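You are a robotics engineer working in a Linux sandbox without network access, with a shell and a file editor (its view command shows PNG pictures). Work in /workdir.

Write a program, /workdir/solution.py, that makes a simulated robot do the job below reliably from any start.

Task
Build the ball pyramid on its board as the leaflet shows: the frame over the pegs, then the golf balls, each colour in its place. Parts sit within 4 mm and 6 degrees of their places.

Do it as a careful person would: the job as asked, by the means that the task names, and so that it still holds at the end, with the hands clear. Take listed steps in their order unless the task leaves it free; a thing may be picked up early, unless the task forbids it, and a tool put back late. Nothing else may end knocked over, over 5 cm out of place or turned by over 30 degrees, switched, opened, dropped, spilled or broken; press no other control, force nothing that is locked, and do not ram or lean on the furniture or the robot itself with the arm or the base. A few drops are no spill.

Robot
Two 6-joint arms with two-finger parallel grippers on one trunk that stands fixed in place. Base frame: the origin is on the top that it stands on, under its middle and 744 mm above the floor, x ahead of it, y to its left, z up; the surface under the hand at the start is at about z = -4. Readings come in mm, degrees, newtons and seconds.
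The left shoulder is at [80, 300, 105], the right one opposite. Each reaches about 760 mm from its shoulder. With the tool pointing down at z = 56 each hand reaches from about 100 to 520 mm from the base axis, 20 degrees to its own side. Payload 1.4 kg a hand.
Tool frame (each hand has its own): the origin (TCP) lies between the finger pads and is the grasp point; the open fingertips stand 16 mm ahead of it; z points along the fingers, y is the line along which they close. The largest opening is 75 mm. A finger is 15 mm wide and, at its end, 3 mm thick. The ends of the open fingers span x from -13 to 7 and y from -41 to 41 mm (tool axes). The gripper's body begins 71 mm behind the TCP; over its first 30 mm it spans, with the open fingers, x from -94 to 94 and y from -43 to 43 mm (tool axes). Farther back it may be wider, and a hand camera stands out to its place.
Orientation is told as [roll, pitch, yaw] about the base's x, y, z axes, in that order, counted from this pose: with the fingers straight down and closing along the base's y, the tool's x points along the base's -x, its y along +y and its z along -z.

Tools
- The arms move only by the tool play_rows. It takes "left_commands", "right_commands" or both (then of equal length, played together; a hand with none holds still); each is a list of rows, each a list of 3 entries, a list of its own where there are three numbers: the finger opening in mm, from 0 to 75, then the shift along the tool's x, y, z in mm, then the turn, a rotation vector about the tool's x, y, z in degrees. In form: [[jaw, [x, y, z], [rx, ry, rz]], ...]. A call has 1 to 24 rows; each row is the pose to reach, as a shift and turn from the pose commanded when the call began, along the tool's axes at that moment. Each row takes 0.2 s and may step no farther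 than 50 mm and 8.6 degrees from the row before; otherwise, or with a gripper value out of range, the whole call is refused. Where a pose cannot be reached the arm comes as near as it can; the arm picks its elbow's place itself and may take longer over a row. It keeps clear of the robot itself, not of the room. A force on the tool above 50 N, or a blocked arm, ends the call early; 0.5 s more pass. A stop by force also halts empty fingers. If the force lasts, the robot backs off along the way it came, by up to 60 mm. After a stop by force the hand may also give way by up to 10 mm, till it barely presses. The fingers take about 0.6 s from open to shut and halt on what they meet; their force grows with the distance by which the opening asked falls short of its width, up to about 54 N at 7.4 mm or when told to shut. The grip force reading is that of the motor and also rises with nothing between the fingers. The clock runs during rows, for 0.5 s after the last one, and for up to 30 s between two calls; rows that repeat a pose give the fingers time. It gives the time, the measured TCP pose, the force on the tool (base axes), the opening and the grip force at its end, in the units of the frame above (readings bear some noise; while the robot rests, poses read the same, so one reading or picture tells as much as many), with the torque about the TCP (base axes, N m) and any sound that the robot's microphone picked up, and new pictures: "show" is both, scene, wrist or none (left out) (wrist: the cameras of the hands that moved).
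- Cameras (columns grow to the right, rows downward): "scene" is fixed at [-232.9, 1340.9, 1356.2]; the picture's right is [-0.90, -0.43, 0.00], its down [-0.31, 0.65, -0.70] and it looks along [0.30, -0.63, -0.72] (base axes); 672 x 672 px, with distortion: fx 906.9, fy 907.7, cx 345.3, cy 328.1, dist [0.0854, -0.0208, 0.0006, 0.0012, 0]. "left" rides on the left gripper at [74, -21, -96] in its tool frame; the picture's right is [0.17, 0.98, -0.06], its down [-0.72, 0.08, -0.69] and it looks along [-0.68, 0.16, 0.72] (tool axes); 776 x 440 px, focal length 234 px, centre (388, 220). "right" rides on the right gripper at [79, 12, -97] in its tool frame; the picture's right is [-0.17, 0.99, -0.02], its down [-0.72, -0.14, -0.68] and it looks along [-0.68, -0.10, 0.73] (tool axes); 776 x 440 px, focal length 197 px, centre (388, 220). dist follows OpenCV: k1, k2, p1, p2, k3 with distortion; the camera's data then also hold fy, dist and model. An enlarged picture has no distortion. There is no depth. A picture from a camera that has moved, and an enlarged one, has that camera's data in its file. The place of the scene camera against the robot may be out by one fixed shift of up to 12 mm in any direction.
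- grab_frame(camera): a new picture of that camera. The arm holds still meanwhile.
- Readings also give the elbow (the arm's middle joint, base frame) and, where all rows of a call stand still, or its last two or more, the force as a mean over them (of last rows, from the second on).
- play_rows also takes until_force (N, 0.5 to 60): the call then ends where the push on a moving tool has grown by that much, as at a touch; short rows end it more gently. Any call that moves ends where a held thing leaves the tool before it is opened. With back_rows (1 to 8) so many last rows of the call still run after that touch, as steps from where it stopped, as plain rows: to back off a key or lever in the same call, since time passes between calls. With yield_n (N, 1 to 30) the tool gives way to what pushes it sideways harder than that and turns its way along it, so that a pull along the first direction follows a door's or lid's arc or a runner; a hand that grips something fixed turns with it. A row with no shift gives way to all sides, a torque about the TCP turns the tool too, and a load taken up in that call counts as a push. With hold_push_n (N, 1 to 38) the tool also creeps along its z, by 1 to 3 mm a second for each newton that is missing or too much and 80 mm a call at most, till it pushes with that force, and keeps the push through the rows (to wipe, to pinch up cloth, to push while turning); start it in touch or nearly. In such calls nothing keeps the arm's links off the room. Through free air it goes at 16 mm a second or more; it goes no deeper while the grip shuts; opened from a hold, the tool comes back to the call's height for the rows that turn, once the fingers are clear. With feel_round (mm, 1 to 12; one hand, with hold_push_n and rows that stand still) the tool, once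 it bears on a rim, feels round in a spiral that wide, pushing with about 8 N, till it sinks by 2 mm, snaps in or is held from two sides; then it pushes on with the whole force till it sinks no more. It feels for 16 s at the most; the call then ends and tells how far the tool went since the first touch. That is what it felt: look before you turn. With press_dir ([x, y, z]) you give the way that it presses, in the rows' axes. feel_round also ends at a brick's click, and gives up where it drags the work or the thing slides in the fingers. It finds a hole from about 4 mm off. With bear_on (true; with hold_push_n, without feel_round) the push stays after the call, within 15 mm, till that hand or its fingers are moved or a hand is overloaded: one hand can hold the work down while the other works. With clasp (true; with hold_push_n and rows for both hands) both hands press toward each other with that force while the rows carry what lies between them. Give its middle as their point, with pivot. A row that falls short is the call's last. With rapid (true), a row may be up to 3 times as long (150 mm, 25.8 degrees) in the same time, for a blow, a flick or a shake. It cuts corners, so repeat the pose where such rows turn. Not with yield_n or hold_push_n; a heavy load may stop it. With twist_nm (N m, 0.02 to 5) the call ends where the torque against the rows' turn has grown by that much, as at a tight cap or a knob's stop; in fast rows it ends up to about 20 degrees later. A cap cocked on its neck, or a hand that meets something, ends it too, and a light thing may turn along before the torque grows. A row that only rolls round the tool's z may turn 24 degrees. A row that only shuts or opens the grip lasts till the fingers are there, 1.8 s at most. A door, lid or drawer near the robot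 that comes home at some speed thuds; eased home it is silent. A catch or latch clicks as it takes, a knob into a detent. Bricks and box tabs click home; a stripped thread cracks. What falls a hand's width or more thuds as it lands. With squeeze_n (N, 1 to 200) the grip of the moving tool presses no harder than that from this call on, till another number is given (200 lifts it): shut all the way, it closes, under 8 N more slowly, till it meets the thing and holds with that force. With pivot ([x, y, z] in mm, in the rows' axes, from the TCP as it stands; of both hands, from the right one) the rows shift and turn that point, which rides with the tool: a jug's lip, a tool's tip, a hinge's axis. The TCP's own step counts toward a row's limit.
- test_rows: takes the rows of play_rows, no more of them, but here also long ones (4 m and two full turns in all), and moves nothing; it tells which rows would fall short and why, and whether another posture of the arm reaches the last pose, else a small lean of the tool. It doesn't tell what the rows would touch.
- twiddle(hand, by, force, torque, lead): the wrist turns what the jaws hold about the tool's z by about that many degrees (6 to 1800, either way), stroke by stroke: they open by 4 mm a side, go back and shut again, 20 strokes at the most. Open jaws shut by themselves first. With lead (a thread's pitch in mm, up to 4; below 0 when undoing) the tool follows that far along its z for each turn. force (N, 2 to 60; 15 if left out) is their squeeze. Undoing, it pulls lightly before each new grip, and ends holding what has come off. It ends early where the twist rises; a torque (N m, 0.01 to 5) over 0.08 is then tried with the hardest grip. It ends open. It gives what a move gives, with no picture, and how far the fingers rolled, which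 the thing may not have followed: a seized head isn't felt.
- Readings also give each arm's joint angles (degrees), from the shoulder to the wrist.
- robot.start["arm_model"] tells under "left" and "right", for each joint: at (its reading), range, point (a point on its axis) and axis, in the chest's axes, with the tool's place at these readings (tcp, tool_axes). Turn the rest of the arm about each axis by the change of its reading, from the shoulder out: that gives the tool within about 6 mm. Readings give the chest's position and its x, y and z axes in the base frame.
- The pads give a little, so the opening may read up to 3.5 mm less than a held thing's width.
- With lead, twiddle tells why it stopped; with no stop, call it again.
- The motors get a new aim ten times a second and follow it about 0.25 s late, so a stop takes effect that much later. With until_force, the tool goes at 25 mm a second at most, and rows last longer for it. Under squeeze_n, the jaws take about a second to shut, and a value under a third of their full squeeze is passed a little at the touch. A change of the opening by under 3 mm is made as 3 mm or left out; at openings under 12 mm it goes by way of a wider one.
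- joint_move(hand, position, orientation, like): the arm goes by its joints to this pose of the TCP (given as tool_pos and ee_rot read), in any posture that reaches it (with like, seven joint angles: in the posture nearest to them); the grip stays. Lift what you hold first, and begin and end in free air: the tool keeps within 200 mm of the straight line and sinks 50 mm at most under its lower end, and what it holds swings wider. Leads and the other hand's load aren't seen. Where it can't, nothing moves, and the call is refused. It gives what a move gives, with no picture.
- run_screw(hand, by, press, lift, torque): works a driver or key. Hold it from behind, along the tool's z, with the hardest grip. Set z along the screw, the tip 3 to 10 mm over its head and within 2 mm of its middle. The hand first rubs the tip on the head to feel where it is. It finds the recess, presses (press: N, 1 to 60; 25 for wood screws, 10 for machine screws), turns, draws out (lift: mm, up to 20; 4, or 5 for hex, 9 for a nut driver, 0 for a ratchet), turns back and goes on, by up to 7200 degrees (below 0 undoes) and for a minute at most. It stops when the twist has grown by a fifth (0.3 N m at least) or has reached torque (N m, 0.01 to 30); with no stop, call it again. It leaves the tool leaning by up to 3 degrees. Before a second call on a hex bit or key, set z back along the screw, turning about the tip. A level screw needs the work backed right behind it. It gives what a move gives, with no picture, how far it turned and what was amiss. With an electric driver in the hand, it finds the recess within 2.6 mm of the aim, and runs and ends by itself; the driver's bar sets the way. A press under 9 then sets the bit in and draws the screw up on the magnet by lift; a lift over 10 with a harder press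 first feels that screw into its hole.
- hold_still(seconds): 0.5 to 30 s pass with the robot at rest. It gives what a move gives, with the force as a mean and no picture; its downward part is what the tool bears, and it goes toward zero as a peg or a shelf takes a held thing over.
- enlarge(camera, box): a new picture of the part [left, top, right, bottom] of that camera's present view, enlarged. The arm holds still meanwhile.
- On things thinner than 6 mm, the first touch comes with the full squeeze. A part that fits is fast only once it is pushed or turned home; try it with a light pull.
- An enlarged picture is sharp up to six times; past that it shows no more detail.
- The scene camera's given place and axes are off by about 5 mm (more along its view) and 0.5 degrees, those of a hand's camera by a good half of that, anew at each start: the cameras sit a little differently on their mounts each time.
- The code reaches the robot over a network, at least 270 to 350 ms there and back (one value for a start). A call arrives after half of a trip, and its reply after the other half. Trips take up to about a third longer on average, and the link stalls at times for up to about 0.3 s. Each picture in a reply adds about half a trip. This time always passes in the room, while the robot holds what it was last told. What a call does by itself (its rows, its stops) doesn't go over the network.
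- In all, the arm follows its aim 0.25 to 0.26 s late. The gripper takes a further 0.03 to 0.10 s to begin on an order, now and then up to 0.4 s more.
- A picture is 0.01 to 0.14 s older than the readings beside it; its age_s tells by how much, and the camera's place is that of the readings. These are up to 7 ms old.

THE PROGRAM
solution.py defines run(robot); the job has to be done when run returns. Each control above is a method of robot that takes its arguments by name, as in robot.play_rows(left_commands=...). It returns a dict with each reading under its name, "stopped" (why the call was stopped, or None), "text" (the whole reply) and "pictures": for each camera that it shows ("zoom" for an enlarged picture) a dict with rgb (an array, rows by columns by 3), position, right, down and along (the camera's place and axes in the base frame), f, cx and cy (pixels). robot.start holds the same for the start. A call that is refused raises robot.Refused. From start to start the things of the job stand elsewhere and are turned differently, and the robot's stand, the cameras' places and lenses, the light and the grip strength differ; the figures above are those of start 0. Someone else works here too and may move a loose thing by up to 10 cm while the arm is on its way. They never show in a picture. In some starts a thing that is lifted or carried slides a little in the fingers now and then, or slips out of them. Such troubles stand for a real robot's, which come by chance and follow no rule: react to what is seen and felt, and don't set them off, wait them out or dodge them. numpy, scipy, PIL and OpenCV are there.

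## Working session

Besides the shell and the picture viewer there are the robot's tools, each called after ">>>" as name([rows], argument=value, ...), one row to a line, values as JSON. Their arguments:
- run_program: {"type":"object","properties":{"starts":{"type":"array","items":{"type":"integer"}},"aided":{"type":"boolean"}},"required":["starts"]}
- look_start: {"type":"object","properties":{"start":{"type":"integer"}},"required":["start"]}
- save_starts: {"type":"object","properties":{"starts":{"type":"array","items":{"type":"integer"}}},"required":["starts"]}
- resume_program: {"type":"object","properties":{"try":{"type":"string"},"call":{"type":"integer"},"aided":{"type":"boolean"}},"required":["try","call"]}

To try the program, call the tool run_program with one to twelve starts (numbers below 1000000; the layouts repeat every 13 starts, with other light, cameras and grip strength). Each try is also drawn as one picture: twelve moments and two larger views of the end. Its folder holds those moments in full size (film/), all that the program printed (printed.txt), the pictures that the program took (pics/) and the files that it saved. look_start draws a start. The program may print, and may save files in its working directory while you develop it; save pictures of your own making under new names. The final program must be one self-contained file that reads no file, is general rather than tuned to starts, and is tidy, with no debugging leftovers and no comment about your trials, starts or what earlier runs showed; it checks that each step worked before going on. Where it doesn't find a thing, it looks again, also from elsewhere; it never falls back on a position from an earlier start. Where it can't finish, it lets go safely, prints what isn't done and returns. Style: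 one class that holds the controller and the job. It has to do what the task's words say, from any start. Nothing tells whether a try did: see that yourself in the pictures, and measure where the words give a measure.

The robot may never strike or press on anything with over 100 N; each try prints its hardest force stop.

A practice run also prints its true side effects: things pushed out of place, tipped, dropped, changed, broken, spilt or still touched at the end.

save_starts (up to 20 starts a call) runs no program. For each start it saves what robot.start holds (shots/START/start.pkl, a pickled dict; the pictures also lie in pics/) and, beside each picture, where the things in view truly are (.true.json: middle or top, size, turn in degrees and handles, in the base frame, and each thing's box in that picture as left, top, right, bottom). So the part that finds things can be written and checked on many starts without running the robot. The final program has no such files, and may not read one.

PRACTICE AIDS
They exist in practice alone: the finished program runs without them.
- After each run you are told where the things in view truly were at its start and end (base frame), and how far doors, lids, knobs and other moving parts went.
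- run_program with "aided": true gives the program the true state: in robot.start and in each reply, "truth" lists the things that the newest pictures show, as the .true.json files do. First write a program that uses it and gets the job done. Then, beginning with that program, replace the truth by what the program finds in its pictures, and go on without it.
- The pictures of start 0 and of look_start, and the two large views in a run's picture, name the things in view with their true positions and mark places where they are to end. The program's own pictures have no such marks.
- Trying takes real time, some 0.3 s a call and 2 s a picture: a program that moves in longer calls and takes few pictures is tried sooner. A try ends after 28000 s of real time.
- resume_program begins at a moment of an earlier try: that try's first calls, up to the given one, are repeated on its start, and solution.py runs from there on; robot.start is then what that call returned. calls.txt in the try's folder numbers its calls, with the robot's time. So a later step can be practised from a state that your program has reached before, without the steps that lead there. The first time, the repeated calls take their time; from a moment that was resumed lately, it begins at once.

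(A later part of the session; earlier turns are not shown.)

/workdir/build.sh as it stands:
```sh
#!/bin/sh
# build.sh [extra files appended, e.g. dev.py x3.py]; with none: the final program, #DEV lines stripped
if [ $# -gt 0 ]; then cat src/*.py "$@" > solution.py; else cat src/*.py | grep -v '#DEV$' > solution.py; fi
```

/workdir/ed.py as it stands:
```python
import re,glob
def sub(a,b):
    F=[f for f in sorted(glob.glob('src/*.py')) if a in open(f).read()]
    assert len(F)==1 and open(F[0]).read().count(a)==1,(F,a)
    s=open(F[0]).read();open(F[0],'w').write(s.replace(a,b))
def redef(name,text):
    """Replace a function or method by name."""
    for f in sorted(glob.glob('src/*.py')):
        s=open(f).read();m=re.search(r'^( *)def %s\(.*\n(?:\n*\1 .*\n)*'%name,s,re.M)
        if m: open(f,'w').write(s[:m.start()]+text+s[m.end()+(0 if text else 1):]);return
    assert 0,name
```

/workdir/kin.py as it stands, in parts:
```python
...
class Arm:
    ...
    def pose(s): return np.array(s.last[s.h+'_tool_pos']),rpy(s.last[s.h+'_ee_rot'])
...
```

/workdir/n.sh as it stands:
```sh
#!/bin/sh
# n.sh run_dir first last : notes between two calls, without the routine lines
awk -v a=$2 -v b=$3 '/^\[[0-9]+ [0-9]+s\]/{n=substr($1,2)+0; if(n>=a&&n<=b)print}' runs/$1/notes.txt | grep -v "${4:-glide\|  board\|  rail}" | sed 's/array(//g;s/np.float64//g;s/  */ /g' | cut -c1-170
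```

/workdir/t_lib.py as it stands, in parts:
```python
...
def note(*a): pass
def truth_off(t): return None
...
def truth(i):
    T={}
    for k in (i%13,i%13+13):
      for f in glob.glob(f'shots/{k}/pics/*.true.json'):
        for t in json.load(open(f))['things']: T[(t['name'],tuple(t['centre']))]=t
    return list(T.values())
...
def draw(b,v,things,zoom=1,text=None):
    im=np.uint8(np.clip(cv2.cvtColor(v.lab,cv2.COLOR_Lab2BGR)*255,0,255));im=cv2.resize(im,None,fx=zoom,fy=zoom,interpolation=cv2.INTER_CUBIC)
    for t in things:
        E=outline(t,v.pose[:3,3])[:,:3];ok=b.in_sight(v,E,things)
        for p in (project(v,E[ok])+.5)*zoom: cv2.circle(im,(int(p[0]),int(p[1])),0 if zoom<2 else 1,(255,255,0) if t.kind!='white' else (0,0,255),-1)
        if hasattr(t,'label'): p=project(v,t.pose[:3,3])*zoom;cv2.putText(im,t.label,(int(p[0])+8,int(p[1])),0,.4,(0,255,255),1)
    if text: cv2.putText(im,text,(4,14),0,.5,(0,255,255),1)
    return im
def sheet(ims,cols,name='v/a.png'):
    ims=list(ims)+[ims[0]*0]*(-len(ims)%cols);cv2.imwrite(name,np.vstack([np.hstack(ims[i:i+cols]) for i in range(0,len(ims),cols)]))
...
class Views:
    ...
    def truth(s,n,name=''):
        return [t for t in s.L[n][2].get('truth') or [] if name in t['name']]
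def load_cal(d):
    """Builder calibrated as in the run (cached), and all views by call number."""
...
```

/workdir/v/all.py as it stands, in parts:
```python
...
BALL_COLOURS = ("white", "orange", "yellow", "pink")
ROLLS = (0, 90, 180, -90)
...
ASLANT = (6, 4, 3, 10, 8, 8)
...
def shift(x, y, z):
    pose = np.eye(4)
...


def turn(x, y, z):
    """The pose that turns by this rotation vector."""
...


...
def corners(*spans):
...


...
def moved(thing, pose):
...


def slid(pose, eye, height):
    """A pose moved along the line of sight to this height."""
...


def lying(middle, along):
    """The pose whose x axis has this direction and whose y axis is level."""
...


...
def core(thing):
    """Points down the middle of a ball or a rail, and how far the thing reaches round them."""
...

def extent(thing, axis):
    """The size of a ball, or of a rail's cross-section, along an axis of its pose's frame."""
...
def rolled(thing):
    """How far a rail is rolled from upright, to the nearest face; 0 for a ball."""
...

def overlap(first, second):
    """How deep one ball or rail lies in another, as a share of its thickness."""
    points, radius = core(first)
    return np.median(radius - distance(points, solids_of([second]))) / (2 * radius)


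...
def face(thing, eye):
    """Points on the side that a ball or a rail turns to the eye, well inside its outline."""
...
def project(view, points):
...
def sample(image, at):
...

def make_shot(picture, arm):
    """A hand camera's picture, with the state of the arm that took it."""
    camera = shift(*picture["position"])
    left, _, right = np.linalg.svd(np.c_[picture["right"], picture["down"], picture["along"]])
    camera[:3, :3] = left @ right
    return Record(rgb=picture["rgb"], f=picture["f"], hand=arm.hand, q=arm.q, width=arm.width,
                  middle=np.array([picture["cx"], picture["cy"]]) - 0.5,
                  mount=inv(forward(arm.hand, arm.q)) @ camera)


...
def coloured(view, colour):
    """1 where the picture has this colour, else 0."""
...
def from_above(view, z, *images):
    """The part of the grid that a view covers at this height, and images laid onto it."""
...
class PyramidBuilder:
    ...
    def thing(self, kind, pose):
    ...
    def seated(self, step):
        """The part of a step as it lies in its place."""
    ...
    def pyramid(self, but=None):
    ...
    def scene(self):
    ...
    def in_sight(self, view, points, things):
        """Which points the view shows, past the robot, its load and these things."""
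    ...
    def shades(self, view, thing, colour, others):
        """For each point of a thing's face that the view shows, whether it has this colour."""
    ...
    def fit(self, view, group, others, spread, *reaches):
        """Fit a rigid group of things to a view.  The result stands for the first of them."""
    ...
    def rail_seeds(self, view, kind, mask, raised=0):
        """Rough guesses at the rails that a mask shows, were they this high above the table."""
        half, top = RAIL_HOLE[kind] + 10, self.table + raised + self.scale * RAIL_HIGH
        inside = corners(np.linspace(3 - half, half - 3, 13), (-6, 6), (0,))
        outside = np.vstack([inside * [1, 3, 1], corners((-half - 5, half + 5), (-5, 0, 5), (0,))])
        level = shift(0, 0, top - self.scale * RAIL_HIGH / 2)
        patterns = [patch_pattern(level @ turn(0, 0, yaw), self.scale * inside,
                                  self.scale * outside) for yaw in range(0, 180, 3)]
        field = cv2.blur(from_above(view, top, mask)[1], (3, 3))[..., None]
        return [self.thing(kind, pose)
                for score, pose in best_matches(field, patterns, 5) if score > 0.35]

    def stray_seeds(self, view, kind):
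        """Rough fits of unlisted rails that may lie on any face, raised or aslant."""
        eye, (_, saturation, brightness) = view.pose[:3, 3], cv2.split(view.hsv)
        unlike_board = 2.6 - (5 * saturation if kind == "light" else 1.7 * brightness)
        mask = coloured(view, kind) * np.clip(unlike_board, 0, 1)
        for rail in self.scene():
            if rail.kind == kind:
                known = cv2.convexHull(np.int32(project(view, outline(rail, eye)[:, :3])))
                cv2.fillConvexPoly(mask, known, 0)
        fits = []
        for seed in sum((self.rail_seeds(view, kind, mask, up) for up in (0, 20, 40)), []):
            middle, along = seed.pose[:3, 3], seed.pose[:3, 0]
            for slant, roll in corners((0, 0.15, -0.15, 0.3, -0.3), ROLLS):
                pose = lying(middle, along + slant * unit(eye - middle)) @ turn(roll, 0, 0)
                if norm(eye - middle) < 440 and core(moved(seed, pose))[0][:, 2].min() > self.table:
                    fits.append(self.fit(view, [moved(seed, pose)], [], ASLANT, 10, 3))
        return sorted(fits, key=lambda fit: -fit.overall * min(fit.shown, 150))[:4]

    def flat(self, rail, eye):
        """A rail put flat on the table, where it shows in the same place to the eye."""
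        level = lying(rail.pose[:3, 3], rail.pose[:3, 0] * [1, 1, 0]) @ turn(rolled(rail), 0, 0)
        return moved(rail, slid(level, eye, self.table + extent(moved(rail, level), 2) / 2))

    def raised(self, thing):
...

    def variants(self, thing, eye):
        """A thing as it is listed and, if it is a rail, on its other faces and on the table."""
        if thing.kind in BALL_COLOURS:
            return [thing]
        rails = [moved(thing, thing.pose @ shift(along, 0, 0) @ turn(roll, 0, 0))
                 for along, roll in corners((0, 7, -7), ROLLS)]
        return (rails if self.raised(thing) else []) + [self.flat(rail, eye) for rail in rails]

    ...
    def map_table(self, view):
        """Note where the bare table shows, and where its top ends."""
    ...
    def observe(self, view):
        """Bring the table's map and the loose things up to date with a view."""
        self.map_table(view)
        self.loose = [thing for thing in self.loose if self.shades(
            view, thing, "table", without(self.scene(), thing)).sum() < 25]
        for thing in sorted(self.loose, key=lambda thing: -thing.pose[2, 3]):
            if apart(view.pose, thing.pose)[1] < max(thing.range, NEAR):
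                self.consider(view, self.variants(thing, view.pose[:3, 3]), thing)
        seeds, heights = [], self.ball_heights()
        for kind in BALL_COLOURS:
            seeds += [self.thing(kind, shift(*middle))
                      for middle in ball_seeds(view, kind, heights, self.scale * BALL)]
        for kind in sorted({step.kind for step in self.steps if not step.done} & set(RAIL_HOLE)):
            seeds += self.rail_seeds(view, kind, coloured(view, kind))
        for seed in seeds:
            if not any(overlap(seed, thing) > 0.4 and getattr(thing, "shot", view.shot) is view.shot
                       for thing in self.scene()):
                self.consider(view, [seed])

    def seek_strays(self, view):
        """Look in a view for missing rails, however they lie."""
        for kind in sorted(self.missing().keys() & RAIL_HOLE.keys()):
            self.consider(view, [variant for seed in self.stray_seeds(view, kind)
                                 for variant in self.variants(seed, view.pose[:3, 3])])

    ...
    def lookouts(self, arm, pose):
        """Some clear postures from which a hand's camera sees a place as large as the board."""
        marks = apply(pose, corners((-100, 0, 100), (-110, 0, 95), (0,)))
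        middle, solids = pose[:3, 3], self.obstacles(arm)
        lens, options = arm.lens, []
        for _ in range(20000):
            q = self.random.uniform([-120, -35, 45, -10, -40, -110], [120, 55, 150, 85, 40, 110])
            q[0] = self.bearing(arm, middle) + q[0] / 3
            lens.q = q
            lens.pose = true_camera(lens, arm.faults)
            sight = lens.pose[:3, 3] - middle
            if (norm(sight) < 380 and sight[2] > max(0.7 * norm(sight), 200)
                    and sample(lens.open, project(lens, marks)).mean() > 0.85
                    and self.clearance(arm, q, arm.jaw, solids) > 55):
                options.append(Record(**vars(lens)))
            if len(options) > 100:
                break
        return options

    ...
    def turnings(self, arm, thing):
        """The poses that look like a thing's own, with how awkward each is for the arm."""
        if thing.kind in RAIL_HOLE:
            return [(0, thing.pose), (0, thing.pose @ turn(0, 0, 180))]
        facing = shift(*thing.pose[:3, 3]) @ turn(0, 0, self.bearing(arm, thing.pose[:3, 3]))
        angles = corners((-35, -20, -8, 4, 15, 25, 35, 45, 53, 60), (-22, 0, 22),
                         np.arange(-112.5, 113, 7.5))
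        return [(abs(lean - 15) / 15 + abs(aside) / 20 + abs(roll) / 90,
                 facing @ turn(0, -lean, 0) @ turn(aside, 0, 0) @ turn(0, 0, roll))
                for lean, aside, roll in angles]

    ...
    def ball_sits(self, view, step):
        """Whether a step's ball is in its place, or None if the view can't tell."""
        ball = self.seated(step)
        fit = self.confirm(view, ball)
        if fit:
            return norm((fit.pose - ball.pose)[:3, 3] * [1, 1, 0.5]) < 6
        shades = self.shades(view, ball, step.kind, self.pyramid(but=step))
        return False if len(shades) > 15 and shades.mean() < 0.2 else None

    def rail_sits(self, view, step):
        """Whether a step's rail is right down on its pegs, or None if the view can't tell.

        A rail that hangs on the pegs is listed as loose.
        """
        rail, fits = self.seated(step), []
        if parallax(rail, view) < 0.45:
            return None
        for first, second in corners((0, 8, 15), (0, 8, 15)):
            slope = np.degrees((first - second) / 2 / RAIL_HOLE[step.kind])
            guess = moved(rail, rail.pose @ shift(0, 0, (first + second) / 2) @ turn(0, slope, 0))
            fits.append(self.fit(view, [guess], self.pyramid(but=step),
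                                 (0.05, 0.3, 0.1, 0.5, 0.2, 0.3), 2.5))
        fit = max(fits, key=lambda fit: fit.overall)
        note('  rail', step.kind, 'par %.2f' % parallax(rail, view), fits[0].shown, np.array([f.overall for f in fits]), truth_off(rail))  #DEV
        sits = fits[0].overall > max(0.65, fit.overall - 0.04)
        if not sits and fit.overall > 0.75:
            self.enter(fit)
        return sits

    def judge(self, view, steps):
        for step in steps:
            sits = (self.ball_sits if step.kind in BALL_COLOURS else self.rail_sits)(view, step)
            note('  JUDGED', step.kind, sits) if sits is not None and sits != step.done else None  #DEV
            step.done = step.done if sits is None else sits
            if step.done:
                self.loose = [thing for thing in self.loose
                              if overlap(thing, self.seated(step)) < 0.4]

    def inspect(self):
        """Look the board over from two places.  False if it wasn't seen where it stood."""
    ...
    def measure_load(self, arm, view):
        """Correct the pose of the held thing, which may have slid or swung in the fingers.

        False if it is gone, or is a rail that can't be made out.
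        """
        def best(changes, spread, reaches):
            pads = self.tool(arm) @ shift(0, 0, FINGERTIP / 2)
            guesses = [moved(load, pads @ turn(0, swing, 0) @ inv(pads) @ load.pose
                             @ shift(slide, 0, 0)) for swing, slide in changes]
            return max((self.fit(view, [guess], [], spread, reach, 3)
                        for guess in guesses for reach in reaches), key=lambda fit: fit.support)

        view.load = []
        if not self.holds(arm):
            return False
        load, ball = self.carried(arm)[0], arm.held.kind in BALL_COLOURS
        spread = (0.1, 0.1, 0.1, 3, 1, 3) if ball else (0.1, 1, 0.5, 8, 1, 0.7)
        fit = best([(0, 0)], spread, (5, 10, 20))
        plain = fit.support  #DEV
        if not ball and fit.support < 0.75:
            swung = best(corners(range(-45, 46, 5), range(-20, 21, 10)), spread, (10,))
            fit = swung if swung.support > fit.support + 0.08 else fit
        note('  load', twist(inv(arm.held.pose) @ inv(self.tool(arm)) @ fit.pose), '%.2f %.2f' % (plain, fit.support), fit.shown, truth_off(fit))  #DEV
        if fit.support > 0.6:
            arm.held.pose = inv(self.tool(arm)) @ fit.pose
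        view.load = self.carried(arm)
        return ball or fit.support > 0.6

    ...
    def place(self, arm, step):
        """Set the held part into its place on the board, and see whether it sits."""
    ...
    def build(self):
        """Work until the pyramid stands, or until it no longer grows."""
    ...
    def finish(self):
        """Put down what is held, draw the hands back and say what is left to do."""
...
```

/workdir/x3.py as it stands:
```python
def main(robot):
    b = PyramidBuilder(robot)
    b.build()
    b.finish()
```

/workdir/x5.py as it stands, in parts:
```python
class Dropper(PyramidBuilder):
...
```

View /workdir/v/a.png

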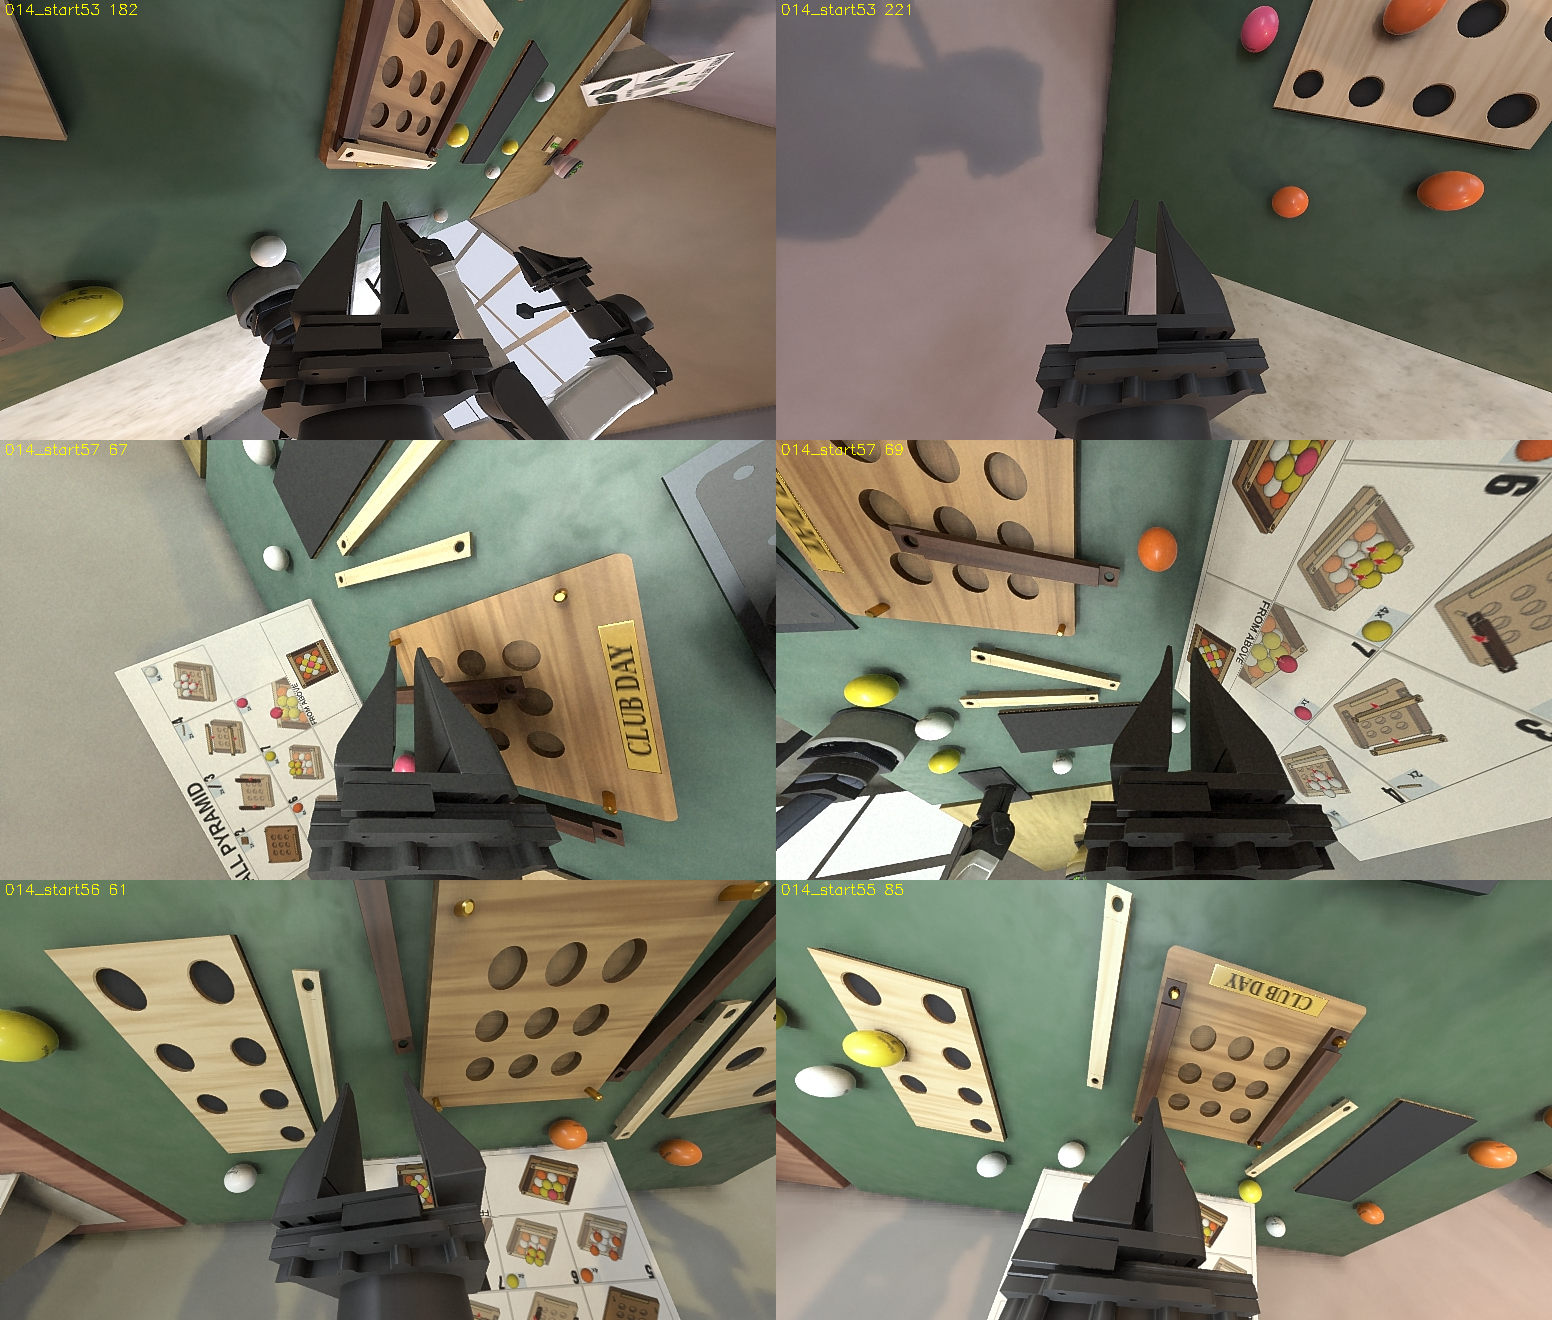

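```bash
cd /workdir && ./n.sh 014_start53 182 188 xxx; ./n.sh 014_start53 297 307 xxx | cut -c1-150; cat > v/t6.py <<'EOF'
from t_lib import *
ims=[]
for s,n,kind,done in ((57,69,'dark',0),(57,65,'dark',0),(54,120,'light',2),(62,87,'dark',0),(56,61,'dark',0),(53,182,'light',2)):
    b,V=load_cal(f'runs/014_start{s}')
    for k in V.calls[:20]: b.map_table(V[k])
    for st in b.steps[:done]: st.done=True
    v=V[n];b.loose=[];b.observe(v)
    for t in V.truth(n,kind):
      best=None
      for sl in (0,7,-7):
       for r in (t['tilt'],-t['tilt']):
        g=b.thing(kind,shift(*t['centre'])@turn(0,0,t['yaw'])@turn(0,sl,0)@turn(r,0,0));f=b.fit(v,[g],[],ASLANT,6,3)
        if not best or f.overall>best.overall:best=f
      f=best;P=face(f,v.pose[:3,3]);P=P[b.in_sight(v,P,[])]
      if f.shown>50:print(s,n,'true fit %.2f %.2f'%(f.overall,f.support),f.shown,f.pose[:3,3],'doubt',f.doubt[3,3].round(1),'shades %.2f'%b.shades(v,f,kind,[]).mean(),np.percentile(sample(v.hsv,project(v,P)),[10,50,90],axis=0).T.ravel())
    S=b.stray_seeds(v,kind);print('   ',[(s.pose[:3,3].round(),'%.2f'%s.overall,s.shown) for s in S])
    im=draw(b,v,S,text=str(n));m=coloured(v,kind)*np.clip(2.6-(5*v.hsv[...,1] if kind=='light' else 1.7*v.hsv[...,2]),0,1)
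    ims+=[im[:300,:520],np.uint8(np.dstack([m*255]*3))[:300,:520]]
sheet(ims,4)
EOF
./py v/t6.py | sed 's/array//g'
```

```text
[182 509s] round [([ 266., -129., 32.]), 0, (0.93), [-0.2, 1.6, 1.4]))] [([437.0, -118.0, 26.0], 0), ([266.0, -127.0, 33.0], 25)] {}
[186 531s] board [-0.01 -0.06 0.14 -2.15 0.65 -0.76] sup 0.89 605
[186 531s] rail light par 0.79 124 [0.9 0.56 0.47 0.36 0.3 0.19 0.27 0.3 0.4 ] [ 1.1 -2.5 1. ]
[186 531s] rail light par 0.79 181 [0.26 0.29 0.29 0.28 0.23 0.24 0.17 0.16 0.14] [-8.4 2.3 8.1]
[188 536s] board [-0.02 0.02 -0.26 1.87 2.38 -0.13] sup 0.90 738
[188 536s] rail light par 0.63 168 [0.95 0.86 0.38 0.79 0.15 0.3 0.36 0.28 0.33] [-1.5 -0.5 1.1]
[188 536s] rail light par 0.98 168 [0.35 0.37 0.27 0.3 0.26 0.36 0.31 0.25 0.2 ] [-10.9 3.6 8.2]
[188 536s] STEP None
[188 536s] SEARCH
[297 881s] load [ 0.03 -0.53 0.09 -0.88 -0.37 0.08] 0.65 0.65 109 [-0.7 -2. 1.2]
[297 881s] board [-0.02 0.07 -0.32 -0.52 0.09 -1.05] sup 0.92 702
[297 881s] way 4.2 [ 23.65 -8.38 114.2 66.64 22.14 66.91] drop 2
[298 885s] glide [-1.32 -0.89 -1.69] -0.36 F [0.5, -0.6, 0.3]
[299 886s] glide [-0.95 -0.79 -1.81] -0.23 F [0.4, 0.7, 0.0]
[300 888s] glide [-0.58 -0.64 -1.22] -0.11 F [0.0, -0.8, -1.6]
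[301 889s] load [-0.14 -3.43 1.36 1.15 2.07 4.68] 0.60 0.69 98 [ 1.1 -2.7 -4.1]
[301 889s] board [-0.01 0.06 0.24 -0.64 -0.12 0.15] sup 0.89 694
[301 889s] off [-1.07 0.36 17.15] [-4.11 -0.25 27.44]
[302 892s] glide [-1.59 -0.99 -0.95] -0.08 F [-1.8, -1.0, -0.9]
[303 893s] glide [-1.11 -0.62 -1.17] -0.06 F [-0.5, -1.2, -0.4]
[304 895s] glide [-1.21 1.2 -0.7 ] -0.09 F [1.3, 1.3, 1.2]
[305 896s] load [-0.02 1.15 -0.55 -1.17 -0.03 0.28] 0.56 0.56 99 [ 0.7 -1.6 -4.3]
[307 900s] placed False truth [ -1.5 -18.7 85.2]
[307 900s] PLACE FAILED
57 69 true fit 0.94 0.84 216 [315.6  274.21  26.34] doubt 0.1 shades 1.00 [28.62 32.1  34.88  0.23  0.26  0.3   0.69  0.81  0.85]
    [(([575., 131.,  12.]), '0.65', 192), (([691., 151.,  15.]), '0.61', 206), (([683., 161.,   9.]), '0.58', 203), (([708., 144., -13.]), '0.56', 203)]
57 65 true fit 0.96 0.91 223 [307.73 452.56   2.99] doubt 0.0 shades 1.00 [24.16 25.56 26.83  0.41  0.44  0.47  0.62  0.67  0.71]
57 65 true fit 0.91 0.88 158 [316.58 275.17  24.51] doubt 0.5 shades 1.00 [24.99 26.82 28.23  0.39  0.43  0.46  0.52  0.59  0.63]
    [(([308., 452.,   3.]), '0.97', 222), (([308., 452.,   3.]), '0.97', 222), (([308., 452.,   4.]), '0.97', 222), (([308., 452.,   3.]), '0.97', 217)]
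54 120 true fit 0.99 0.98 143 [190.99  47.87   8.07] doubt 0.1 shades 1.00 [32.87 34.96 37.06  0.27  0.3   0.34  1.6   1.8   1.89]
54 120 true fit 0.87 0.79 98 [293.2  -15.09  -1.78] doubt 18.0 shades 1.00 [38.05 38.82 39.8   0.24  0.25  0.28  1.89  1.93  1.94]
    [(([181.,  51.,  52.]), '0.79', 153), (([186.,  51.,  52.]), '0.78', 147), (([174.,  49.,   8.]), '0.73', 162), (([205.,  47.,   8.]), '0.73', 150)]
62 87 true fit 0.89 0.78 147 [295.56 119.35  42.43] doubt 0.1 shades 1.00 [22.21 23.56 25.34  0.3   0.4   0.49  0.58  0.68  0.85]
    [(([296., 116.,  46.]), '0.80', 149), (([296., 116.,  47.]), '0.79', 149), (([296., 116.,  45.]), '0.78', 150), (([296., 117.,  44.]), '0.77', 154)]
56 61 true fit 0.87 0.83 151 [304.35 -99.44  -0.76] doubt 1.5 shades 1.00 [27.15 29.06 30.13  0.33  0.37  0.4   0.85  0.94  0.98]
56 61 true fit 0.96 0.87 99 [ 236.11 -419.53    1.86] doubt 1.8 shades 0.83 [29.27 31.56 35.35  0.09  0.21  0.27  0.94  1.    1.14]
    [(([ 303., -408.,   38.]), '0.68', 145), (([ 236., -420.,    2.]), '0.96', 99), (([ 236., -420.,    2.]), '0.96', 99), (([ 251., -416.,   42.]), '0.79', 117)]
53 182 true fit 0.94 0.90 93 [ 439.49 -117.12   21.53] doubt 14.8 shades 1.00 [36.41 36.97 37.96  0.27  0.29  0.3   2.25  2.29  2.33]
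53 182 true fit 0.92 0.83 213 [ 266.17 -128.63   31.6 ] doubt 4.5 shades 1.00 [36.23 37.63 39.78  0.15  0.22  0.24  2.4   2.48  2.53]
    [(([ 266., -130.,   31.]), '0.93', 213), (([ 266., -128.,   32.]), '0.93', 213), (([ 266., -129.,   31.]), '0.92', 213), (([ 266., -129.,   31.]), '0.92', 213)]
```

```bash
cd /workdir && cat > v/e9.py <<'EOF'
from ed import *
sub('''field = cv2.blur(from_above(view, top, mask)[1], (3, 3))''','''field = cv2.blur(from_above(view, top, mask)[1] * self.top, (3, 3))''')
sub('np.clip(unlike_board, 0, 1)','np.clip(unlike_board, 0, 1.6)')
sub('''def overlap(first, second):''','''def squared(rail, slope=1):
    """A rail's pose, rolled onto the nearest face and with this share of its slope."""
    return lying(rail.pose[:3, 3], rail.pose[:3, 0] * [1, 1, slope]) @ turn(rolled(rail), 0, 0)


def overlap(first, second):''')
redef('flat','''    def flat(self, rail, eye):
        """A rail put flat on the table, where it shows in the same place to the eye."""
        rail = moved(rail, squared(rail, slope=0))
        return moved(rail, slid(rail.pose, eye, self.table + extent(rail, 2) / 2))
''')
sub('''            return [(0, thing.pose), (0, thing.pose @ turn(0, 0, 180))]''','''            return [(awkward, pose @ turn(0, 0, yaw))
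                    for awkward, pose in enumerate([thing.pose, squared(thing)]) for yaw in (0, 180)]''')
redef('confirm','''    def beside(self, thing):
        """The things of the scene, but for what lies in this one's place."""
        return [other for other in self.scene()
                if other.kind in ("board", "leaflet") or overlap(thing, other) < 0.4]

    def confirm(self, view, guess):
        """A ball or a rail fitted from a rough pose; None if the view doesn't bear it out."""
        others, stray = self.beside(guess), rolled(guess) or self.raised(guess)
        if guess.kind in BALL_COLOURS:
            spread, least = (0.05, 0.05, 3, 8, 8, 3), (20, 0.7, 0.82)
        else:
            spread = ASLANT if self.raised(guess) else (0.05, 0.05, 3, 8, 8, 0.5)
            least = (90, 0.62, 0.79) if stray else (60, 0.5, 0.74)
        fit = self.fit(view, [guess], others, spread, 6, 3)
        if np.less((fit.shown, fit.support, fit.overall), least).any():
            return None
        shades = self.shades(view, fit, fit.kind, others)
        lowest = self.table + extent(fit, 2) / 2 - 1
        fit.pose = slid(fit.pose, view.pose[:3, 3], max(fit.pose[2, 3], lowest))
        fit.merit = fit.overall + fit.support / 3 - (12 / fit.shown if stray else 0)
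        return fit if shades.sum() > 0.5 * max(len(shades), 15) and fit.doubt[3, 3] < 16 else None
''')
sub('self.shades(view, ball, step.kind, self.pyramid(but=step))','self.shades(view, ball, step.kind, self.beside(ball))')
sub('''self.fit(view, [guess], self.pyramid(but=step),
                                 (0.05''','''self.fit(view, [guess], self.beside(rail),
                                 (0.05''')
redef('pyramid','''    def pyramid(self):
        return [self.board] + [self.seated(step) for step in self.steps if step.done]
''')
sub('corners((-100, 0, 100), (-110, 0, 95), (0,))','corners(range(-100, 101, 50), range(-110, 91, 50), (0,))')
sub('project(lens, marks)).mean() > 0.85','project(lens, marks)).mean() > 0.9')
sub('''            fit = swung if swung.support > fit.support + 0.08 else fit
''','''            if swung.support > fit.support + 0.12:
                fit, least = swung, 0.72
''')
sub('''        fit = best([(0, 0)], spread, (5, 10, 20))
''','''        fit, least = best([(0, 0)], spread, (5, 10, 20)), 0.55
''')
sub('''        if fit.support > 0.6:
            arm.held''','''        if fit.support > least:
            arm.held''')
sub('return ball or fit.support > 0.6','return ball or fit.support > least')
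redef('judge','''    def judge(self, view, steps):
        """Check these steps in a view.  What sits is no longer loose, and no rail is spare."""
        for step in steps:
            sits = (self.ball_sits if step.kind in BALL_COLOURS else self.rail_sits)(view, step)
            note('  JUDGED', step.kind, sits, truth_off(self.seated(step))) if sits is not None and sits != step.done else None  #DEV
            step.done = step.done if sits is None else sits
        kinds = BALL_COLOURS + tuple(step.kind for step in self.steps if not step.done)
        self.loose = [thing for thing in self.loose if thing.kind in kinds
                      and all(overlap(thing, part) < 0.4 for part in self.pyramid())]
''')
EOF
./py v/e9.py; ./py v/t6.py 2>&1 | grep -v "true fit" | sed 's/array//g'; grep -h "scene" runs/014_*/notes.txt
```

```text
    [(([316., 274.,  27.]), '0.94', 223), (([316., 274.,  26.]), '0.93', 217), (([316., 274.,  26.]), '0.93', 215), (([316., 274.,  26.]), '0.93', 215)]
    [(([308., 452.,   3.]), '0.97', 222), (([308., 452.,   3.]), '0.97', 222), (([308., 452.,   4.]), '0.97', 222), (([308., 452.,   3.]), '0.97', 217)]
    [(([186.,  51.,  52.]), '0.78', 147), (([205.,  47.,   8.]), '0.73', 150), (([176.,  49.,   7.]), '0.72', 156), (([204.,  47.,   7.]), '0.79', 135)]
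    [(([303., 116.,  69.]), '0.84', 151), (([296., 116.,  45.]), '0.78', 150), (([296., 117.,  44.]), '0.77', 154), (([296., 117.,  42.]), '0.77', 162)]
    [(([ 303., -408.,   38.]), '0.68', 145), (([ 236., -420.,    2.]), '0.96', 99), (([ 233., -420.,    1.]), '0.99', 89), (([ 303., -408.,   39.]), '0.58', 130)]
    [(([ 266., -130.,   31.]), '0.93', 213), (([ 266., -128.,   32.]), '0.93', 213), (([ 266., -129.,   31.]), '0.92', 213), (([ 266., -129.,   31.]), '0.92', 213)]
[52 161s] scene ddlloooopwwwwwyyyy [0, 0, 180, 0] scale 1.002 table -4.8 1.1
[52 167s] scene ddlloooopwwwwwyyyy [0, 0, 0, 0] scale 0.980 table -3.7 1.8
[52 168s] scene ddlloooopwwwwwyyyy [0, 0, 0, 0] scale 0.956 table -7.1 1.4
[53 172s] scene ddlloooopwwwwwyyyy [0, 0, 0, 0] scale 0.963 table -7.6 1.5
[54 167s] scene ddlloooopwwwwwyyyy [0, 180, 0, 0] scale 1.078 table -3.1 2.0
[54 166s] scene ddlloooopwwwwyyyy [0, 0, 0, 0] scale 1.029 table -3.2 2.2
[53 166s] scene ddlloooopwwwwwyyyy [0, 0, 0, 0] scale 0.992 table -2.0 1.1
[51 154s] scene ddlloooopwwwwwyyyy [0, 0, 0, 0] scale 0.941 table -2.8 1.2
```

```bash
cd /workdir && cat > v/e10.py <<'EOF'
from ed import *
sub('''def make_shot(picture, arm):''','''def shows_ends(view, rail):
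    return sample(view.open, project(view, core(rail)[0][[0, -1]])).all()


def make_shot(picture, arm):''')
redef('variants','''    def variants(self, view, thing):
        """A thing as it is listed; a rail that shows whole also on its other faces and flat."""
        if thing.kind in BALL_COLOURS or not shows_ends(view, thing):
            return [thing]
        rails = [moved(thing, thing.pose @ shift(along, 0, 0) @ turn(roll, 0, 0))
                 for along, roll in corners((0, 7, -7), ROLLS)]
        flat = [self.flat(rail, view.pose[:3, 3]) for rail in rails]
        return flat + rails if self.raised(thing) else flat
''')
sub('self.variants(thing, view.pose[:3, 3])','self.variants(view, thing)')
sub('self.variants(seed, view.pose[:3, 3])','self.variants(view, seed)')
sub('''        return sorted(fits, key=lambda fit: -fit.overall * min(fit.shown, 150))[:4]''','''        whole = [fit for fit in fits if shows_ends(view, fit)]
        return sorted(whole, key=lambda fit: -fit.overall * min(fit.shown, 150))[:4]''')
EOF
./py v/e10.py; cat > x6.py <<'EOF'
def main(robot):
    b = Dropper(robot); b.dice = np.random.default_rng(int(robot.start['pictures']['left']['rgb'].sum()))
    b.kinds, b.rate, b.drops = BALL_COLOURS, 1 / 250, 3
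    b.build()
    b.finish()
    import resource; note('END', resource.getrusage(0).ru_maxrss // 1000, 'MB', round(time.process_time()), 'cpu')
EOF
./build.sh dev.py x5.py x6.py; ./py v/t5.py | sed 's/array//g' | cut -c1-150 | head -9
```

```text
104 0.6 5.6 0 [] [([274.0, 87.0, 18.0], 102)]
106 0.7 5.6 1 [(([302., 110.,   5.]), 0, '0.90 0.89', 148)] [([274.0, 87.0, 18.0], 102)]
108 0.7 6.4 0 [(([274.,  87.,  21.]), 97, '0.90 0.74', 230), (([302., 110.,   5.]), 0, '0.91 0.85', 121)] [([274.0, 87.0, 18.0], 102)]
120 0.7 6.2 0 [(([275.,  83.,  26.]), 105, '0.88 0.71', 241), (([302., 109.,   5.]), 0, '0.82 0.70', 169)] [([274.0, 87.0, 18.0], 102)]
129 0.7 4.5 0 [] [([274.0, 87.0, 18.0], 102)]
131 0.7 5.7 1 [(([302., 110.,   5.]), 0, '0.83 0.82', 168)] [([274.0, 87.0, 18.0], 102)]
133 0.8 7.8 0 [(([274.,  85.,  19.]), 92, '0.97 0.87', 210), (([302., 110.,   5.]), 0, '0.88 0.80', 130)] [([274.0, 87.0, 18.0], 102)]
138 0.6 5.8 1 [(([303., 112.,   5.]), 0, '0.91 0.90', 148), (([274.,  88.,  17.]), 88, '0.91 0.90', 204)] [([274.0, 87.0, 18.0], 102)]
159 0.5 7.5 1 [(([301., 110.,   5.]), 0, '0.95 0.94', 151), (([274.,  88.,  19.]), 101, '0.87 0.86', 218)] [([274.0, 87.0, 18.0], 102)]
```

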